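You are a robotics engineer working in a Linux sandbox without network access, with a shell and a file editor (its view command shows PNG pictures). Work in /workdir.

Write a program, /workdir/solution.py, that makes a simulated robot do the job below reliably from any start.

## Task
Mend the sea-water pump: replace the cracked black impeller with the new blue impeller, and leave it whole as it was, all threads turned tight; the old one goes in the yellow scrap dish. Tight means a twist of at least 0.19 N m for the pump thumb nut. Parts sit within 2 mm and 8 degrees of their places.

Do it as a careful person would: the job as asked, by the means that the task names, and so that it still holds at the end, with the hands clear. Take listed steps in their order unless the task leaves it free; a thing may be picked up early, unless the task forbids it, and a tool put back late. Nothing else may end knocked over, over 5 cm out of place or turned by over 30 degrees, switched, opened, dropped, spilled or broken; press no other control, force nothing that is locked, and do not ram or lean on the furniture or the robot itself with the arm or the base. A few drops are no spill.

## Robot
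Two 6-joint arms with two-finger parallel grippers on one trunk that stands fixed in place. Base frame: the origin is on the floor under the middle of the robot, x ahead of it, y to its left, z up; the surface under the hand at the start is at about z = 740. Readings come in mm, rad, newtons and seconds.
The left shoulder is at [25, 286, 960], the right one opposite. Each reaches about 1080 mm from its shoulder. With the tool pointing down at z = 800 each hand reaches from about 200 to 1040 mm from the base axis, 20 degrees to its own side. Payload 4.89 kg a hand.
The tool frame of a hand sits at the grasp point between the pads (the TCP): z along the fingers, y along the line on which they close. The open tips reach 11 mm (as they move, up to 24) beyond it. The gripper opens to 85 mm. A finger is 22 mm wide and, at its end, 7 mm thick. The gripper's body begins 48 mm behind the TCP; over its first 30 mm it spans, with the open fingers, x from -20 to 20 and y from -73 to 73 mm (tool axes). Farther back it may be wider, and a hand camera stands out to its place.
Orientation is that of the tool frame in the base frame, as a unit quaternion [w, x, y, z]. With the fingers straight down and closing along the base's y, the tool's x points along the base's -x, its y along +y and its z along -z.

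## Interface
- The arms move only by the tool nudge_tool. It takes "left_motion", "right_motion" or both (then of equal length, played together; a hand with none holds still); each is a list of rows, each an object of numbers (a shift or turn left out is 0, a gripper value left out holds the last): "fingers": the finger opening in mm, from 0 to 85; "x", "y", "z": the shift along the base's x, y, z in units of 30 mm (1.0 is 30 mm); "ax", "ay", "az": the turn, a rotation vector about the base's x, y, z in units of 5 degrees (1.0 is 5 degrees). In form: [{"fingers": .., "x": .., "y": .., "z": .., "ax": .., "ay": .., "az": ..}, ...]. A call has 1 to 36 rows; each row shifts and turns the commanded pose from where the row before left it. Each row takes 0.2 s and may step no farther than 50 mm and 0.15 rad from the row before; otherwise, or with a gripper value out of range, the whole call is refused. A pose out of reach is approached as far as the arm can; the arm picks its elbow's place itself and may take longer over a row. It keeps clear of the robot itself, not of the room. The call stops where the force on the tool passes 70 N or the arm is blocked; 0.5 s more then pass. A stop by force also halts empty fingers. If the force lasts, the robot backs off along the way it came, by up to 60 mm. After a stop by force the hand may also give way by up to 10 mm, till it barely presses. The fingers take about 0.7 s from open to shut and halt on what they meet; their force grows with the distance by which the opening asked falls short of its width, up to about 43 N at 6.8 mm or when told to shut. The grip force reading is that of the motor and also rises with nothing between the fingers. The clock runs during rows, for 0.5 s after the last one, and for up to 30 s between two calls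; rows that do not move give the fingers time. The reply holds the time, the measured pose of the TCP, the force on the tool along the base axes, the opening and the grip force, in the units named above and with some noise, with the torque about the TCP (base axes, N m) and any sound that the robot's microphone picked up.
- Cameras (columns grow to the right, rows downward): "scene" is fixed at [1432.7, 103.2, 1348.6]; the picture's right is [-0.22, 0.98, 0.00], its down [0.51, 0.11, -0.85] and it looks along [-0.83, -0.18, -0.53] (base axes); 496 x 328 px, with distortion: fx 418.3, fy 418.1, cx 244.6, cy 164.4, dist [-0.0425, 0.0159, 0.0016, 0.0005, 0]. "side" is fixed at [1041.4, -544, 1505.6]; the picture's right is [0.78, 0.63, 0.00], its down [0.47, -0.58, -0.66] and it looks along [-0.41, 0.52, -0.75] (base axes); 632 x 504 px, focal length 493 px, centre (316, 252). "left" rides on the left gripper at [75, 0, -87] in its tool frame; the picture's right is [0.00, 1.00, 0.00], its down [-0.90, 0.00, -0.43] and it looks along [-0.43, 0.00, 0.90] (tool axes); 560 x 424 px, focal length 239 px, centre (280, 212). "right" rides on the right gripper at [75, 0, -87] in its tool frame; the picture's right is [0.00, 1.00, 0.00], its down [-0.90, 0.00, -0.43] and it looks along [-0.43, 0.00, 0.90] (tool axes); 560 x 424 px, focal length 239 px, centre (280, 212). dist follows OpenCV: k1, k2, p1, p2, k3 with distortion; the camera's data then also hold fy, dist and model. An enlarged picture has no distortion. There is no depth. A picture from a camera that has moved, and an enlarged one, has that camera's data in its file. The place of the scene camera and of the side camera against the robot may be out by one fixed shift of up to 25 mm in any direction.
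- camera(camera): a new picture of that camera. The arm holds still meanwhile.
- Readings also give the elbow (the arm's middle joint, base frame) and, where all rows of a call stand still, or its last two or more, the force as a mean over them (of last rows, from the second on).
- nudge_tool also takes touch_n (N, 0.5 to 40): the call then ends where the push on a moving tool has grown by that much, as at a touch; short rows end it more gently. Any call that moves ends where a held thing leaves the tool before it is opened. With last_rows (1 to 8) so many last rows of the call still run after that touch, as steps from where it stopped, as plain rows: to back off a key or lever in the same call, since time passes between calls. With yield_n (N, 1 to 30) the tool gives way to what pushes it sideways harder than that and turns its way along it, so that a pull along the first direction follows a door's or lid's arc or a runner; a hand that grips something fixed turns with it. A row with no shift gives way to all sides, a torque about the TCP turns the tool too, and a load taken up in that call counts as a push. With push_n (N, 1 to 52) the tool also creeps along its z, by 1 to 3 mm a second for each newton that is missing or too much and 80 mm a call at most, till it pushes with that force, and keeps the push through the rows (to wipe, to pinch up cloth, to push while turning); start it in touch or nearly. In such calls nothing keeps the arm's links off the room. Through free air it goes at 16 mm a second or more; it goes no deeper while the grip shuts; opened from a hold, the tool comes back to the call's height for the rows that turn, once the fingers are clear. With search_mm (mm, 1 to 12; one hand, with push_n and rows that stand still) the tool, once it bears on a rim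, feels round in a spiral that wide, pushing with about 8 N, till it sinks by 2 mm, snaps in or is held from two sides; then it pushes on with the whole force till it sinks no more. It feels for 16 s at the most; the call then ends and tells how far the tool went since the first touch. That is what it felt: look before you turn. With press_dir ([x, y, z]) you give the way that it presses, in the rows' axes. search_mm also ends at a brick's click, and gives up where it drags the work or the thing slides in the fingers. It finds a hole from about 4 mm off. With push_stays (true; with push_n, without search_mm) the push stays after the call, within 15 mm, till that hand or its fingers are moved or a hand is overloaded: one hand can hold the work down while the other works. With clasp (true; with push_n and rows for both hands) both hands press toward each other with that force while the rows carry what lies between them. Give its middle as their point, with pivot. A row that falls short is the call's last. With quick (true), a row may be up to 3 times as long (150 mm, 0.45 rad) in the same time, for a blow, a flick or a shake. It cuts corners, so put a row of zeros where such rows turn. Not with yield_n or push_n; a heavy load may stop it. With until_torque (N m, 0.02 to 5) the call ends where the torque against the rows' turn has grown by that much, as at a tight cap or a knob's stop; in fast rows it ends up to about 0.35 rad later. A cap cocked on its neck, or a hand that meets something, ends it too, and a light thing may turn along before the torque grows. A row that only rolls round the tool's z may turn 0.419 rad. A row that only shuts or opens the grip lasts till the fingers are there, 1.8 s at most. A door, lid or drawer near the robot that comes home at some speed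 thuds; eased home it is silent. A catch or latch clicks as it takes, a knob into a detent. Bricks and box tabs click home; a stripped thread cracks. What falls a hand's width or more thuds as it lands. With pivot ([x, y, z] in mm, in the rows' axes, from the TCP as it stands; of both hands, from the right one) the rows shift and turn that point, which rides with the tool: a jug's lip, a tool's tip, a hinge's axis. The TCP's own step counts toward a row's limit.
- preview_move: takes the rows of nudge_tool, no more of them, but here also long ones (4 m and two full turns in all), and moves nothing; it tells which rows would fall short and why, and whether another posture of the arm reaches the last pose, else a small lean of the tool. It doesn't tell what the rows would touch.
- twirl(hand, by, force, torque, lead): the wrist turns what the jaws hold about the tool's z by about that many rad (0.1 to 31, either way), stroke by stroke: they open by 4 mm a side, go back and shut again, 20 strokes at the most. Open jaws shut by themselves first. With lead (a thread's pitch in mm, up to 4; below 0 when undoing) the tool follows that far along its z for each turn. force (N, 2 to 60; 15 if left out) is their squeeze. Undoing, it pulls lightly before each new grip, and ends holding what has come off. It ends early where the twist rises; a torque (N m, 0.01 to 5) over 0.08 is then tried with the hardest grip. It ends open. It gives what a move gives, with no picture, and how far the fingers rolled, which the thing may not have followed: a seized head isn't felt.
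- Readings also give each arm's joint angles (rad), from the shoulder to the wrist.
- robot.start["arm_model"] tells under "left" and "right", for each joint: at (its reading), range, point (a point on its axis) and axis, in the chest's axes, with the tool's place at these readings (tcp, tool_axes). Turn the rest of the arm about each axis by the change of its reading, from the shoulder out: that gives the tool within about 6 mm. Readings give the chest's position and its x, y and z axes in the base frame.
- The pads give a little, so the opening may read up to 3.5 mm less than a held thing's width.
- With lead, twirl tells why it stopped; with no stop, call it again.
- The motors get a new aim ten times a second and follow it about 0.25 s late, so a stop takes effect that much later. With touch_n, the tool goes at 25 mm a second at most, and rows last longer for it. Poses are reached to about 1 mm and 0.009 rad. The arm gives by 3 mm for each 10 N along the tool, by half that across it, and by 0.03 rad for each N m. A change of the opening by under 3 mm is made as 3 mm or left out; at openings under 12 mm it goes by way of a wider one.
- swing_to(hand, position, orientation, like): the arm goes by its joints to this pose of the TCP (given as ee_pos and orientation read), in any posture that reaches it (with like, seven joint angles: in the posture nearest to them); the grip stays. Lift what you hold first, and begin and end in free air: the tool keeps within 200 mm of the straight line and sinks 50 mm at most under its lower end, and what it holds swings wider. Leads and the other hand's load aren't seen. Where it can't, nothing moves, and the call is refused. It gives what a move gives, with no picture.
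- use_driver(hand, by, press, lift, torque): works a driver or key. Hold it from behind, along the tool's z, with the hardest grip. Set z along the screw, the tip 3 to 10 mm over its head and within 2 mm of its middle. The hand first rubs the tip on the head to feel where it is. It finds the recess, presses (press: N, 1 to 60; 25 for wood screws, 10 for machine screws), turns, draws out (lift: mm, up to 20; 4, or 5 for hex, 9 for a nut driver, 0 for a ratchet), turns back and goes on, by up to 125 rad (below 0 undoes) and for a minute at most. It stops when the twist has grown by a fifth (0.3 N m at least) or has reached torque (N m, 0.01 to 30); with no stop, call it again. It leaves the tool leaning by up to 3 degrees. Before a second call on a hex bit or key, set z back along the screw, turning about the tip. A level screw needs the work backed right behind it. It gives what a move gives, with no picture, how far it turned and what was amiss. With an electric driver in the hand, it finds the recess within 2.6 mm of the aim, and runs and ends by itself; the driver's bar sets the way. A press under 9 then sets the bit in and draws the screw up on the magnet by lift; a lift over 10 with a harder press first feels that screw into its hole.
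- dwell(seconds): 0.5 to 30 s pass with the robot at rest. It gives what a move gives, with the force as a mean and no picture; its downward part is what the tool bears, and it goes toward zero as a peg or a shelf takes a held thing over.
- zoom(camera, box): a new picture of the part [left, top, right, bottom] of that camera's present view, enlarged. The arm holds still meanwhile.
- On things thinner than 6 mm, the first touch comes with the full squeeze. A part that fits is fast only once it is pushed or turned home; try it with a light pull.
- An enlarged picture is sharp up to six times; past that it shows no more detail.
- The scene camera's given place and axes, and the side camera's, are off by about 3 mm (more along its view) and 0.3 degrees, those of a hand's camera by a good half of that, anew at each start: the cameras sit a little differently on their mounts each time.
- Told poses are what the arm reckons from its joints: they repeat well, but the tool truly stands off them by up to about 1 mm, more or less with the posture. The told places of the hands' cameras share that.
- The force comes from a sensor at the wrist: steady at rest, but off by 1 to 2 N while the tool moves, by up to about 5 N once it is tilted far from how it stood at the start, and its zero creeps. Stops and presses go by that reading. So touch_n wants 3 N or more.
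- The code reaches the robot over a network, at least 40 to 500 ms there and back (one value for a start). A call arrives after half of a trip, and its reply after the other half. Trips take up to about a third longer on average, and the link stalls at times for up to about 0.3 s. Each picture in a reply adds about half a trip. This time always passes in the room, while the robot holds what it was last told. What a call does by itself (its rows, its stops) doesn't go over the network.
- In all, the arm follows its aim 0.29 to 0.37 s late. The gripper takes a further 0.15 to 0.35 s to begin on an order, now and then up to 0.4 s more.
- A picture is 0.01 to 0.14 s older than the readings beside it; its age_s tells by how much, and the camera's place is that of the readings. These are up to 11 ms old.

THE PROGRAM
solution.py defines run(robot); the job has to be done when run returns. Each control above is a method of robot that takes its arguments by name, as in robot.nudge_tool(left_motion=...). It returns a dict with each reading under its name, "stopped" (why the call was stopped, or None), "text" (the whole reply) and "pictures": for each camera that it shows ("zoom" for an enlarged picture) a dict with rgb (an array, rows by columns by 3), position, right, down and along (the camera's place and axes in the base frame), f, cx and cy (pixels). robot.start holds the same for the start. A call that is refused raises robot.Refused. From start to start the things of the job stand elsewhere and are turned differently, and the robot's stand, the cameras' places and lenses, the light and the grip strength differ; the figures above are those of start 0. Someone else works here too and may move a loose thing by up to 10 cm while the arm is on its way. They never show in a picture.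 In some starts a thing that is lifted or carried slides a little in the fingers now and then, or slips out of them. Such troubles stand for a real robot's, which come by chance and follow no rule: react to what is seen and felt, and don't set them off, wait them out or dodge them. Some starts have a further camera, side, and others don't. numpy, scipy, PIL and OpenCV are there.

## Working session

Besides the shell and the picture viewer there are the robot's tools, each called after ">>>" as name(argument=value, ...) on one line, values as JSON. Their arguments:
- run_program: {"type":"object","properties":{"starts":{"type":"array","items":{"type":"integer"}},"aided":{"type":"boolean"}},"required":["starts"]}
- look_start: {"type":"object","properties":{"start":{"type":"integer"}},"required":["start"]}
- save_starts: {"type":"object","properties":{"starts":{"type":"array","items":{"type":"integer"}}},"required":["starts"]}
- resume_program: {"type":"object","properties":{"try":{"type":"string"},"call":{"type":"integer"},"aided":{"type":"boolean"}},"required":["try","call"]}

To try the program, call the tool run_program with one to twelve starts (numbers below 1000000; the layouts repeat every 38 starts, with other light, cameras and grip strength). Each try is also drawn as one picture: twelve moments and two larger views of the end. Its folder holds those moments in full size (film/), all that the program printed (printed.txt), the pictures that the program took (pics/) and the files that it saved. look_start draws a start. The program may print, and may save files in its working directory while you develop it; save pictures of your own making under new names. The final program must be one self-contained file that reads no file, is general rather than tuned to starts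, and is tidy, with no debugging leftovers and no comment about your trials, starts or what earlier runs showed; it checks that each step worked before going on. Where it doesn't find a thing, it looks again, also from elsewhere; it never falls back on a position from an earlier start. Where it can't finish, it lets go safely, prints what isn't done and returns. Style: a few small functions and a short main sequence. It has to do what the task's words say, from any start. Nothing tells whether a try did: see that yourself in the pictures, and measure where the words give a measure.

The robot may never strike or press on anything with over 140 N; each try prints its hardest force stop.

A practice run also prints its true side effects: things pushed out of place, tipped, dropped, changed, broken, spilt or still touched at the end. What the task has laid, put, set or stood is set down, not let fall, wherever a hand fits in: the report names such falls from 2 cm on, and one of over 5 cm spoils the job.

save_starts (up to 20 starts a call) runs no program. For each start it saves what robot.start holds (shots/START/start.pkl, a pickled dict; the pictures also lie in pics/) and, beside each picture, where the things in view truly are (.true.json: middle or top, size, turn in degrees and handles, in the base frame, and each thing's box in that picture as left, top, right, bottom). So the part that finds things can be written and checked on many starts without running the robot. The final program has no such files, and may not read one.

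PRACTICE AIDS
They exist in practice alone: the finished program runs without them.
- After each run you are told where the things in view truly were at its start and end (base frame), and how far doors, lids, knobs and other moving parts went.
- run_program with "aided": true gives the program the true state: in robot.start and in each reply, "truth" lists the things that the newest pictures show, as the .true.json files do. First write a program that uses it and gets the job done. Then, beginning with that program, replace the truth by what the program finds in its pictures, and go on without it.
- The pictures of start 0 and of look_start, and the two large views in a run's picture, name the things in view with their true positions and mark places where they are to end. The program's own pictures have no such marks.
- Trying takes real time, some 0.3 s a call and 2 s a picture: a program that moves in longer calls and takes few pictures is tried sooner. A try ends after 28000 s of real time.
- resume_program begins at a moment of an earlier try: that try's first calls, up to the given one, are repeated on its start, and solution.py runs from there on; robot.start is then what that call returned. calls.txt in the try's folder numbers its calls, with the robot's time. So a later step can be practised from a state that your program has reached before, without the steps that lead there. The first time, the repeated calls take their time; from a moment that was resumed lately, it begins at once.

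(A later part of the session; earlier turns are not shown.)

View /workdir/v/a.png

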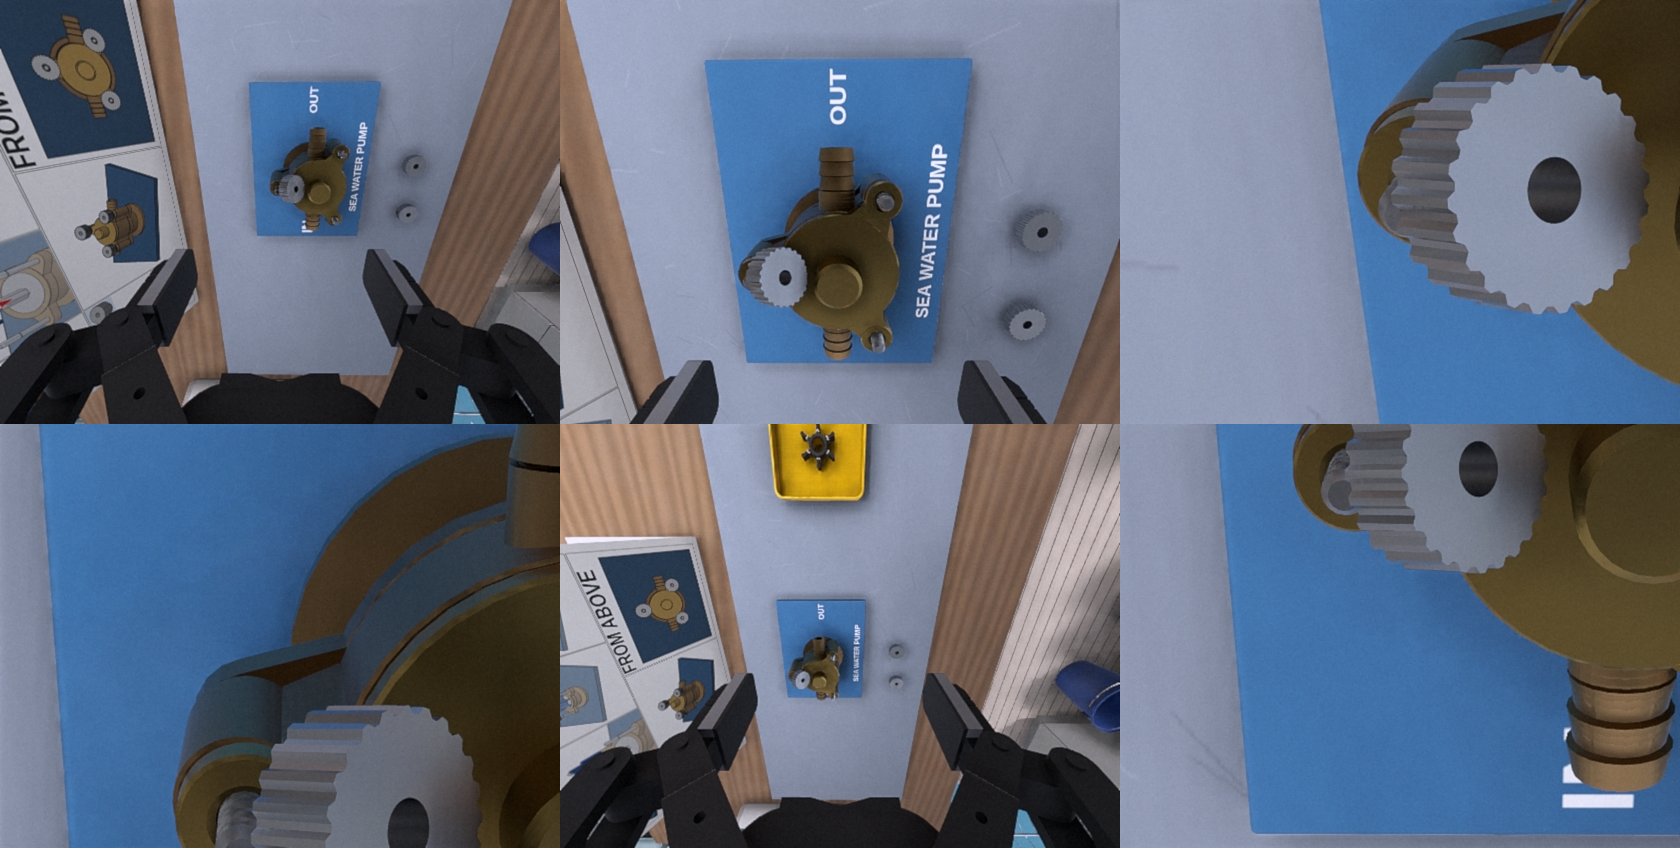

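```bash
cd /workdir && cat src/1_parts.py src/2_vision.py
```

```text
"""Replace the impeller of the sea-water pump.

One arm takes off the thumb nuts, the cover and the chamber, swaps the impeller
and builds the pump up again. Things are found by fitting their outlines to the
pictures of that arm's hand camera. Lengths are in mm and angles in degrees,
unless said otherwise; a pose is a 4 x 4 matrix in the base frame.
"""
from dataclasses import dataclass, replace
from itertools import chain

import cv2
import numpy as np
from scipy.optimize import least_squares
from scipy.spatial.transform import Rotation


class Trouble(Exception):
    """A step did not work."""


# ---------------------------------------------------------------- geometry

def pose(x=0.0, y=0.0, z=0.0, yaw=0.0):
    return moved([x, y, z, 0, 0, yaw])


def moved(step):
    """The pose for a shift and a rotation vector."""
    out = np.eye(4)
    out[:3, :3] = Rotation.from_rotvec(step[3:], degrees=True).as_matrix()
    out[:3, 3] = step[:3]
    return out


def pitched(angle):
    return moved([0, 0, 0, 0, angle, 0])


def place(frame, points):
    return np.asarray(points) @ frame[:3, :3].T + frame[:3, 3]


def yaw_of(frame):
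    return np.degrees(np.arctan2(frame[1, 0], frame[0, 0]))


def tilt_of(frame):
    return np.degrees(np.arccos(np.clip(frame[2, 2], -1, 1)))


def wrap(angle, period=360.0):
    return (angle + period / 2) % period - period / 2


def turned_like(at, yaw, period):
    """The pose turned by whole periods till it is nearest to this yaw."""
    return at @ pose(yaw=period * round(wrap(yaw - yaw_of(at)) / period))


def turned(at, period):
    """The pose at each of these turns round its z axis."""
    return [at @ pose(yaw=yaw) for yaw in range(0, 360, period)]


def upright(at, z):
    """The pose stood upright, at this height."""
    return pose(*at[:2, 3], z, yaw_of(at))


def apart(a, b):
    """The level distance between two poses."""
    return np.linalg.norm(a[:2, 3] - b[:2, 3])


# ---------------------------------------------------------------- the parts
# An outline is an array of short pieces of edge, each given by its two ends.

def pieces(points):
    return np.stack([points[:-1], points[1:]], 1)


def arc(radius, z, x=0.0, span=(0, 360), step=0.8):
    a = np.radians(np.linspace(*span, max(2, int(np.radians(np.ptp(span)) * radius / step)) + 1))
    return pieces(np.c_[x + radius * np.cos(a), radius * np.sin(a), np.full(len(a), z)])


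def line(start, end, step=0.8):
    return pieces(np.linspace(start, end, max(1, round(np.linalg.norm(np.subtract(end, start)) / step)) + 1))


def around(angles, *edges):
    """The edges, repeated at these angles round the z axis."""
    return np.vstack([place(pose(yaw=angle), np.vstack(edges)) for angle in angles])


@dataclass(eq=False)
class Part:
    """A kind of thing. Its origin is the middle of its foot."""
    name: str
    outline: np.ndarray
    face: float                 # the height of the face that shows most of the outline
    period: float               # the turn after which it looks the same
    radius: float
    colour: tuple               # a ring on that face, and the least and most share of blue on it
    holds: list = None          # the hand's poses on it
    fingers: tuple = None       # the opening to go round it, the one asked to hold it, and its width
    plain: float = 0.4          # how much of the ring has to show the colour
    keyed: bool = False         # whether it has to go back turned just as it was
    soft: bool = False
    tumbles: tuple = ()         # how it looks when it has fallen over, and its pose then

    @property
    def turn(self):
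        """The turn after which it fits the same."""
        return 360 if self.keyed else self.period


STUDS = (150, 270, 30)          # their directions from the pump's axis
STUD_CIRCLE = 39.0
KNURL = around(range(0, 360, 15), line((11.66, 0, 0), (12.36, 1.05, 0), 0.6), line((12.36, -1.05, 0), (11.66, 0, 0), 0.6),
               arc(12.41, 0, span=(5.5, 9.5)))
NUT = Part("thumb nut", np.vstack([arc(3.3, 15, step=0.3), KNURL + [0, 0, 15]]),
           15, 15, 13, (8, 0.25, 0.42), turned(pose(z=27.5), 15), (35, 12, 24.4))
NUT_HEAD = (0, 0, 10)           # its middle
NUT_FOOT = np.vstack([arc(3.3, 0.8, step=0.3), arc(7, 0.5, step=0.3), KNURL + [0, 0, 5.2]])
NUT_SIDE = np.vstack([
    arc(7, 0.5, span=(105, 255), step=0.6), arc(7, 5.1, span=(105, 255), step=0.6),
    around((90, 270), line((7, 0, 0.5), (7, 0, 4.5), 0.4)),
    around(range(120, 241, 15), *(line((x, y, 6), (x, y, 14), 2) for x, y in ((12.36, -1), (11.66, 0), (12.36, 1))))])
NUT.tumbles = [(replace(NUT, outline=place(rest, edges), face=face, period=period, plain=0.7), rest)
               for edges, rest, face, period in ((NUT_FOOT, pose(z=15) @ pitched(180), 12, 15),
                                                 (NUT_SIDE, pose(-10, 0, 12.4) @ pitched(90), 19, 360),
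                                                 (NUT.outline, pose(-6, 0, 4.5) @ pitched(37.5), 16, 360))]
COVER = Part("cover", np.vstack([
    arc(9, 18.85), arc(10.5, 17.35),
    around(STUDS, arc(8, 4.4, 39, (-100, 100)), arc(4.47, 5, 39), arc(3.4, 3.9, 39), arc(27.85, 5, span=(20, 100)))]),
    5, 120, 47, (22, 0, 0.29), turned(pose(z=33), 30), (33, 13, 20.8), keyed=True)
CHAMBER = Part("chamber", np.vstack([
    arc(12.9, 25.4, step=1.2), arc(24.95, 25.9, step=2), arc(26.8, 25.9, step=1.2),
    around(STUDS, arc(8, 25.3, 39, (-100, 100)), arc(4.4, 26, 39), arc(3.4, 24.75, 39),
           arc(28.5, 25.2, span=(20, 100), step=2))]),
    26, 120, 57, (19, 0, 0.29), [pose(0, -9.4, 24.5, yaw) for yaw in (0, 180)], (85, 60, 75.6), keyed=True)
VANES = np.vstack([
    arc(7.73, 22),
    around(range(0, 360, 60), arc(10.54, 22, span=(11, 49)), arc(2.2, 22, 19.88, (-120, 120), 0.6),
           line((11, -1.5, 22), (17.5, -1.5, 22)), line((11, 1.5, 22), (17.5, 1.5, 22)))])
OLD_IMPELLER = Part("old impeller", VANES, 22, 60, 22, (9.1, 0, 0.42), turned(pose(z=28.5, yaw=90), 60), (52, 36, 44.1))
NEW_IMPELLER = Part("new impeller", VANES, 22, 60, 22, (9.1, 0.42, 1), turned(pose(z=28, yaw=90), 60), (52, 39, 44.1), soft=True)
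PLATE = Part("pump", around((0, 180), line((94.5, -68, 12), (94.5, 68, 12), 3), line((93, 69.4, 12), (-93, 69.4, 12), 3)),
             12, 180, 118, (62, 0.39, 1))
BULK = np.vstack([arc(37, 16), arc(29, 77), around(STUDS, arc(12.5, 92, 39)), around((0, 180), arc(9, 68, 46))])
DISH = Part("scrap dish", around(range(0, 360, 90), *(line((x, -42, 25), (x, 42, 25), 2) for x in (52, 55))),
            25, 90, 75, (30, 0, 0.23))


# ---------------------------------------------------------------- vision

class View:
    """A picture of a hand camera, with the camera's corrected pose."""

    def __init__(self, picture, mount):
        self.rgb = picture["rgb"].astype(np.float32)
        self.f = picture["f"]
        self.centre = np.array([picture["cx"], picture["cy"]]) - 0.5
        self.told = np.eye(4)
        self.told[:3] = np.column_stack([picture[k] for k in ("right", "down", "along", "position")])
        self.camera = self.told @ mount
        self.slopes, self.grain = slopes(self.rgb)

    def project(self, points, camera=None):
        camera = self.camera if camera is None else camera
        seen = (points - camera[:3, 3]) @ camera[:3, :3]
        return self.centre + self.f * seen[..., :2] / np.maximum(seen[..., 2:], 1)

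    def top_view(self, centre, z, half, pixel):
        """The level square round centre as seen from above (rows: y, columns: x), and its points."""
        steps = np.arange(-half, half + pixel / 2, pixel)
        points = np.stack(np.broadcast_arrays(centre[0] + steps, centre[1] + steps[:, None], z), -1)
        shrink = pixel * self.f / np.linalg.norm(self.camera[:3, 3] - [*centre[:2], z])
        smooth = cv2.GaussianBlur(self.rgb, (0, 0), 0.4 * shrink) if shrink > 1 else self.rgb
        return sample(smooth, self.project(points), np.nan), points


def sample(image, pixels, outside=0.0):
    return cv2.remap(image, pixels.astype(np.float32), None, cv2.INTER_LINEAR, borderValue=(outside,) * 4)


def slopes(rgb):
    """The colour gradients along columns and rows, and the size of those that are only grain."""
    smooth = cv2.GaussianBlur(np.sqrt(rgb + 10), (0, 0), 1.0)
    gx, gy = (cv2.Sobel(smooth, cv2.CV_32F, dx, 1 - dx, scale=1 / 8) for dx in (1, 0))
    grain = np.nanpercentile(np.sqrt((gx ** 2 + gy ** 2).sum(-1)), 30)
    return (np.nan_to_num(gx), np.nan_to_num(gy)), max(grain, 0.01)


def candidates(view, part, z, centre, radius, count):
    """The poses, with the foot at z and within radius of centre, where the part's outline matches best."""
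    pixel = max(part.radius / 60, min(radius / 100, part.radius / 14), 0.4)
    ray = view.camera[:3, 3] - [*centre, z + part.face]
    yaws = np.arange(0, part.period, np.degrees(2 * pixel / part.radius))
    outlines = np.array([place(pose(z=-part.face, yaw=yaw), part.outline) for yaw in yaws])
    outlines = (outlines[..., :2] - outlines[..., 2:] * ray[:2] / ray[2]) / pixel       # as they show on the face
    half = int(np.abs(outlines).max()) + 2
    top, points = view.top_view(centre, z + part.face, radius + half * pixel, pixel)
    if np.isnan(top).mean() > 0.98:
        return []
    (gx, gy), grain = slopes(top)
    power = (gx ** 2 + gy ** 2).sum(-1) + (4 * grain) ** 2
    directions = np.dstack([(gy ** 2 - gx ** 2).sum(-1) / power, -2 * (gx * gy).sum(-1) / power])
    scores = []
    for outline in outlines:
        columns, rows = np.round(outline.mean(1)).astype(int).T + half
        twice = 2 * np.angle((outline[:, 1] - outline[:, 0]) @ [1, 1j])
        stencil = np.zeros((2 * half + 1, 2 * half + 1, 2), np.float32)
        np.add.at(stencil, (rows, columns), np.c_[np.cos(twice), np.sin(twice)])
        scores.append(cv2.matchTemplate(directions, stencil, cv2.TM_CCORR))
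    best, turn = np.max(scores, 0), yaws[np.argmax(scores, 0)]
    points = points[half:-half, half:-half]
    found = []
    for _ in range(count):
        peak = np.unravel_index(best.argmax(), best.shape)
        found.append(pose(*points[peak][:2], z, turn[peak]))
        best[np.linalg.norm(points - points[peak], axis=-1) < max(3 * pixel + 1, radius / 10)] = -np.inf
    return found


def edges_near(view, part, at, reach):
    """For each piece of the outline: its normal in the picture, the nearest edge along it, and that edge's weight."""
    ends = view.project(place(at, part.outline))
    pixels, along = ends.mean(1), ends[:, 1] - ends[:, 0]
    along /= np.linalg.norm(along, axis=1, keepdims=True) + 1e-9
    normal = along[:, ::-1] * [1, -1]
    steps = np.arange(-np.ceil(2 * reach) - 1, np.ceil(2 * reach) + 2) / 2
    gx, gy = (sample(g, pixels[:, None] + steps[:, None] * normal[:, None]) for g in view.slopes)
    across, lengthwise = (np.linalg.norm(gx * d[:, :1, None] + gy * d[:, 1:, None], axis=-1) for d in (normal, along))
    before, here, after = across[:, :-2], across[:, 1:-1], across[:, 2:]
    clear = np.maximum(here - 1.5 * lengthwise[:, 1:-1], 0) * (here >= before) * (here > after)
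    weight = clear ** 2 / (clear ** 2 + (2.5 * view.grain) ** 2)
    peak = np.arange(len(pixels)), (clear * np.exp(-(steps[1:-1] / reach) ** 2)).argmax(1)
    shift = (before - after)[peak] / np.minimum((before - 2 * here + after)[peak], -1e-9) / 4
    return normal, pixels + (steps[1:-1][peak[1]] + np.clip(shift, -0.3, 0.3))[:, None] * normal, weight[peak]


def fit(view, part, guess, spread):
    """Move the guess till the outline lies on the picture's edges; gives the pose and the share that does.

    spread tells how far the guess may be off in each of its shifts and turns; 0 holds one fixed.
    """
    def pixels(step):
        return view.project(place(guess @ moved(step), middles))

    middles = part.outline.mean(1)
    per_mm = view.f / np.linalg.norm(guess[:3, 3] - view.camera[:3, 3])
    step, prior = np.zeros(6), np.diag(1 / np.maximum(spread, 1e-4) ** 2)
    for reach in (max(1.5, part.radius / 25), max(1.1, part.radius / 50), 1.1, 0.8, 0.6, 0.4, 0.4):
        reach = max(reach * per_mm, 1 + reach)
        normal, edge, weight = edges_near(view, part, guess @ moved(step), reach)
        here = pixels(step)
        rates = np.column_stack([((pixels(step + 0.01 * unit) - here) * normal).sum(1) / 0.01 for unit in np.eye(6)])
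        start, gap = step, ((edge - here) * normal).sum(1)
        for _ in range(6):
            miss = gap - rates @ (step - start)
            trust = weight * 100 / len(gap) / (miss ** 2 + (0.3 * reach) ** 2)
            step = step + np.linalg.solve(rates.T * trust @ rates + prior, rates.T @ (trust * miss) - prior @ step)
    at = guess @ moved(step)
    _, edge, weight = edges_near(view, part, at, reach)
    return at, float(np.mean(weight * (np.linalg.norm(edge - pixels(step), axis=1) < 0.6 * reach)))


def blue_share(rgb):
    return rgb[..., 2] / (rgb.sum(-1) + 1)


def has_colour(view, part, at):
    ring, least, most = part.colour
    shares = blue_share(sample(view.rgb, view.project(place(at, arc(ring, part.face)[:, 0]))[None], np.nan))
    return np.mean((shares >= least) & (shares <= most)) > part.plain


LEVEL = (3, 3, 0, 0, 0, 5)
UPRIGHT = (3, 3, 3, 0, 0, 5)
ROLLED = (3, 3, 0, 8, 0, 5)
GRIPPED = (2, 2, 1, 1.5, 1.5, 3)
ASKEW = (3, 3, 6, 10, 10, 5)
LEANS = [pose(yaw=way) @ pitched(tilt) @ pose(yaw=-way) for tilt in (15, 30, 48) for way in range(0, 360, 45)]


def ranked(view, part, guesses, spread):
    """The fits from these guesses that have the part's colour, the best first."""
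    fits = [fit(view, part, guess, spread) for guess in guesses]
    return sorted((found for found in fits if has_colour(view, part, found[0])), key=lambda found: -found[1])


def match(view, part, levels, centre, radius, spread=LEVEL):
    """The best fit of the part, standing at one of the levels near centre, and the share of it that shows."""
    guesses = [guess for z in levels for guess in candidates(view, part, z, centre, radius, 4)]
    return (ranked(view, part, guesses, spread) + [(None, 0.0)])[0]


def match_loose(view, part, levels, centre, radius):
    """As match, for a part that may also have fallen over or lean on something."""
    looks = [(part, np.eye(4)), *part.tumbles]
    fits = [(*match(view, look, levels, centre, radius, LEVEL if look is part else ROLLED), rest) for look, rest in looks]
    for look, rest in looks[:2] if max(found[1] for found in fits) < 0.6 else []:
        guesses = [guess @ pose(z=look.face) @ lean @ pose(z=-look.face)
                   for guess in candidates(view, look, levels[0] + 6, centre, radius, 2) for lean in LEANS]
        fits += [(at, share - 0.1, rest) for at, share in ranked(view, look, guesses, ASKEW)]
    at, share, rest = max(fits, key=lambda found: found[1])
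    return at if at is None else at @ rest, share
```

```bash
cd /workdir && cat src/3_arm.py
```

```text
# ---------------------------------------------------------------- the arm

FLIP = pitched(180)                     # from the tool's frame to the hand's, whose z points up
WRIST_RANGE = 160                       # either way
WRIST_OFFSET = 133                      # of the hand from the plane of its arm, inwards
WRIST = (0, 0, 242)                     # in the hand's frame
LEAN = 18                               # how far the hand may lean towards its camera
FINEST = np.array([1.15] * 3 + [0.52] * 3)      # the smallest shifts and turns that the arm makes


def roll(angle, step=23.5):
    """Rows that turn the hand about its axis; above 0 is the way that undoes a nut."""
    count = int(np.ceil(abs(angle) / step))
    return [{"az": float(angle / count / 5)} for _ in range(count)]


def gap(start, end):
    """The shift and the rotation vector from one pose to another, in the base's axes."""
    turn = Rotation.from_matrix(end[:3, :3] @ start[:3, :3].T)
    return np.r_[end[:3, 3] - start[:3, 3], turn.as_rotvec(degrees=True)]


def shifted(at, step):
    """The pose after a shift and a turn on the spot, in the base's axes."""
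    out = moved(step) @ at
    out[:3, 3] = at[:3, 3] + step[:3]
    return out


def clearance(hand, opening, points):
    """How far the nearest of the points is from the gripper, which widens upwards."""
    x, y, z = place(np.linalg.inv(hand), points).T
    half_x = np.interp(z, (10, 20, 70, 75), (11, 20, 20, 100))
    half_y = np.interp(z, (12, 20, 60), (8 + opening / 2, 25 + opening / 2, 63 + opening / 8))
    return np.max([abs(x) - half_x, abs(y) - half_y, -23 - z], 0).min()


def righting(held):
    """The lean of the hand that brings what it holds nearest to upright."""
    return pitched(np.clip(np.degrees(np.arctan2(-held[0, 2], held[2, 2])), -LEAN, 65))


class Arm:
    """One arm, used with the fingers pointing down."""
    KEYS = ("x", "y", "z", "ax", "ay", "az")
    UNITS = np.array([30, 30, 30, 5, 5, 5])

    def __init__(self, robot, side):
        self.robot, self.side = robot, side
        self.reply = dict(robot.start)
        self.base = np.array(robot.start["arm_model"][side]["point"][0][:2])
        self.aim = self.hand            # the commanded pose
        self.dropped = False            # whether what it held has slipped out
        self.bumps = []                 # where the finger tips were when they met something
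        self.mount = np.eye(4)          # the correction to the camera's told pose
        self.whole = View(robot.start["pictures"][side], self.mount)
        self.camera = np.linalg.inv(self.hand) @ self.whole.told

    def read(self, name):
        return self.reply[f"{self.side}_{name}"]

    @property
    def hand(self):
        tool = pose(*self.read("ee_pos"))
        tool[:3, :3] = Rotation.from_quat(np.roll(self.read("orientation"), -1)).as_matrix()
        return tool @ FLIP

    def distance(self, points):
        return np.linalg.norm(np.asarray(points)[..., :2] - self.base, axis=-1)

    def heading(self, at):
        """The hand's yaw at this place with the wrist in the middle of its range."""
        x, y = at[:2, 3] - self.base
        return np.degrees(np.arctan2(y, x) + np.sign(self.base[1]) * np.arcsin(WRIST_OFFSET / np.hypot(x, y)))

    def wrist(self, at):
        return wrap(yaw_of(at) - self.heading(at))

    def play(self, rows, **options):
        """Run the rows; tells whether a touch or a twist that the options ask for stopped them."""
        self.reply.update(self.robot.nudge_tool(**{f"{self.side}_motion": rows}, **options))
        stop = self.reply["stopped"] or ""
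        for row in rows:
            self.aim = shifted(self.aim, self.UNITS * [row.get(key, 0) for key in self.KEYS])
        if stop or "out of reach" in self.reply["text"]:
            self.aim = self.hand
        if "left the tool" in stop:
            self.dropped = True
            raise Trouble("a part slipped out of the fingers")
        if stop and not options or "blocked" in stop:
            raise Trouble("the hand met something on its way")
        return bool(stop)

    def move(self, target, step=45, fingers=None, **options):
        """Go straight to the target, in rows of about this step; a large turn is made first, on the spot."""
        turn = self.heading(target) + self.wrist(target) - self.heading(self.aim) - self.wrist(self.aim)
        rows = roll(turn if abs(turn) > 45 else 0)
        way = gap(self.aim @ pose(yaw=turn if rows else 0), target)
        count = min(int(max(np.linalg.norm(way[:3]) / step, np.linalg.norm(way[3:]) / 8)) + 1, 36 - len(rows))
        rows += [dict(zip(self.KEYS, (way / self.UNITS / count).tolist()))] * count
        if fingers is not None:
            rows[0] = {**rows[0], "fingers": fingers}
        return self.play(rows, **options)

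    def creep(self, target):
        """Go slowly to a target close to things, without touching any."""
        if self.move(target, 5, touch_n=6):
            self.bumps += [place(self.hand, [0, side * (self.read("width") / 2 + 4), -23]) for side in (-1, 1)]
            raise Trouble("something is in the way of the fingers")

    def trim(self, target):
        """Take note of what the hand is off a target that it went to, so that later moves make up for it."""
        self.aim = shifted(target, np.round(gap(target, self.hand) / FINEST / 1.1) * FINEST)

    def shove(self, target):
        """Go slowly to a target at this height against a drag, making up for what the arm gives; then ease off."""
        for _ in range(3):
            self.move(pose(*(target - self.hand)[:2, 3]) @ self.aim, 3)
        self.move(pose(*(self.hand - self.aim)[:2, 3]) @ self.aim, 3)

    def rise(self, z, step=45, **options):
        """Go straight up to this height, if the hand is lower."""
        return self.aim[2, 3] < z - 2 and self.move(upright(self.aim, z), step, **options)

    def grip(self, opening):
        self.play([{"fingers": opening}])
        self.dropped = False

    def holds(self, part):
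        """Whether the fingers press on something that may be the part, which gives if it is soft."""
        _, asked, width = part.fingers
        return asked + (-3 if part.soft else 2) < self.read("width") < width + 2.5 and self.read("grasp_force") > 0.4

    def look(self, at=None, radius=0.0):
        """A picture of the hand's camera, enlarged to the circle of this radius round a point if one is given."""
        if at is None:
            self.reply.update(self.robot.camera(camera=self.side))
            return View(self.reply["pictures"][self.side], self.mount)
        pixels = self.whole.project(arc(radius, 0)[:, 0] + at, self.hand @ self.camera)
        size = np.array(self.whole.rgb.shape[1::-1])
        half = size / 2 * np.clip((np.ptp(pixels, axis=0) / size).max(), 1 / 6, 0.95)
        middle = np.clip((pixels.max(0) + pixels.min(0)) / 2, half, size - half)
        self.reply.update(self.robot.zoom(camera=self.side, box=np.r_[middle - half, middle + half].round(1).tolist()))
        return View(self.reply["pictures"]["zoom"], self.mount)
```

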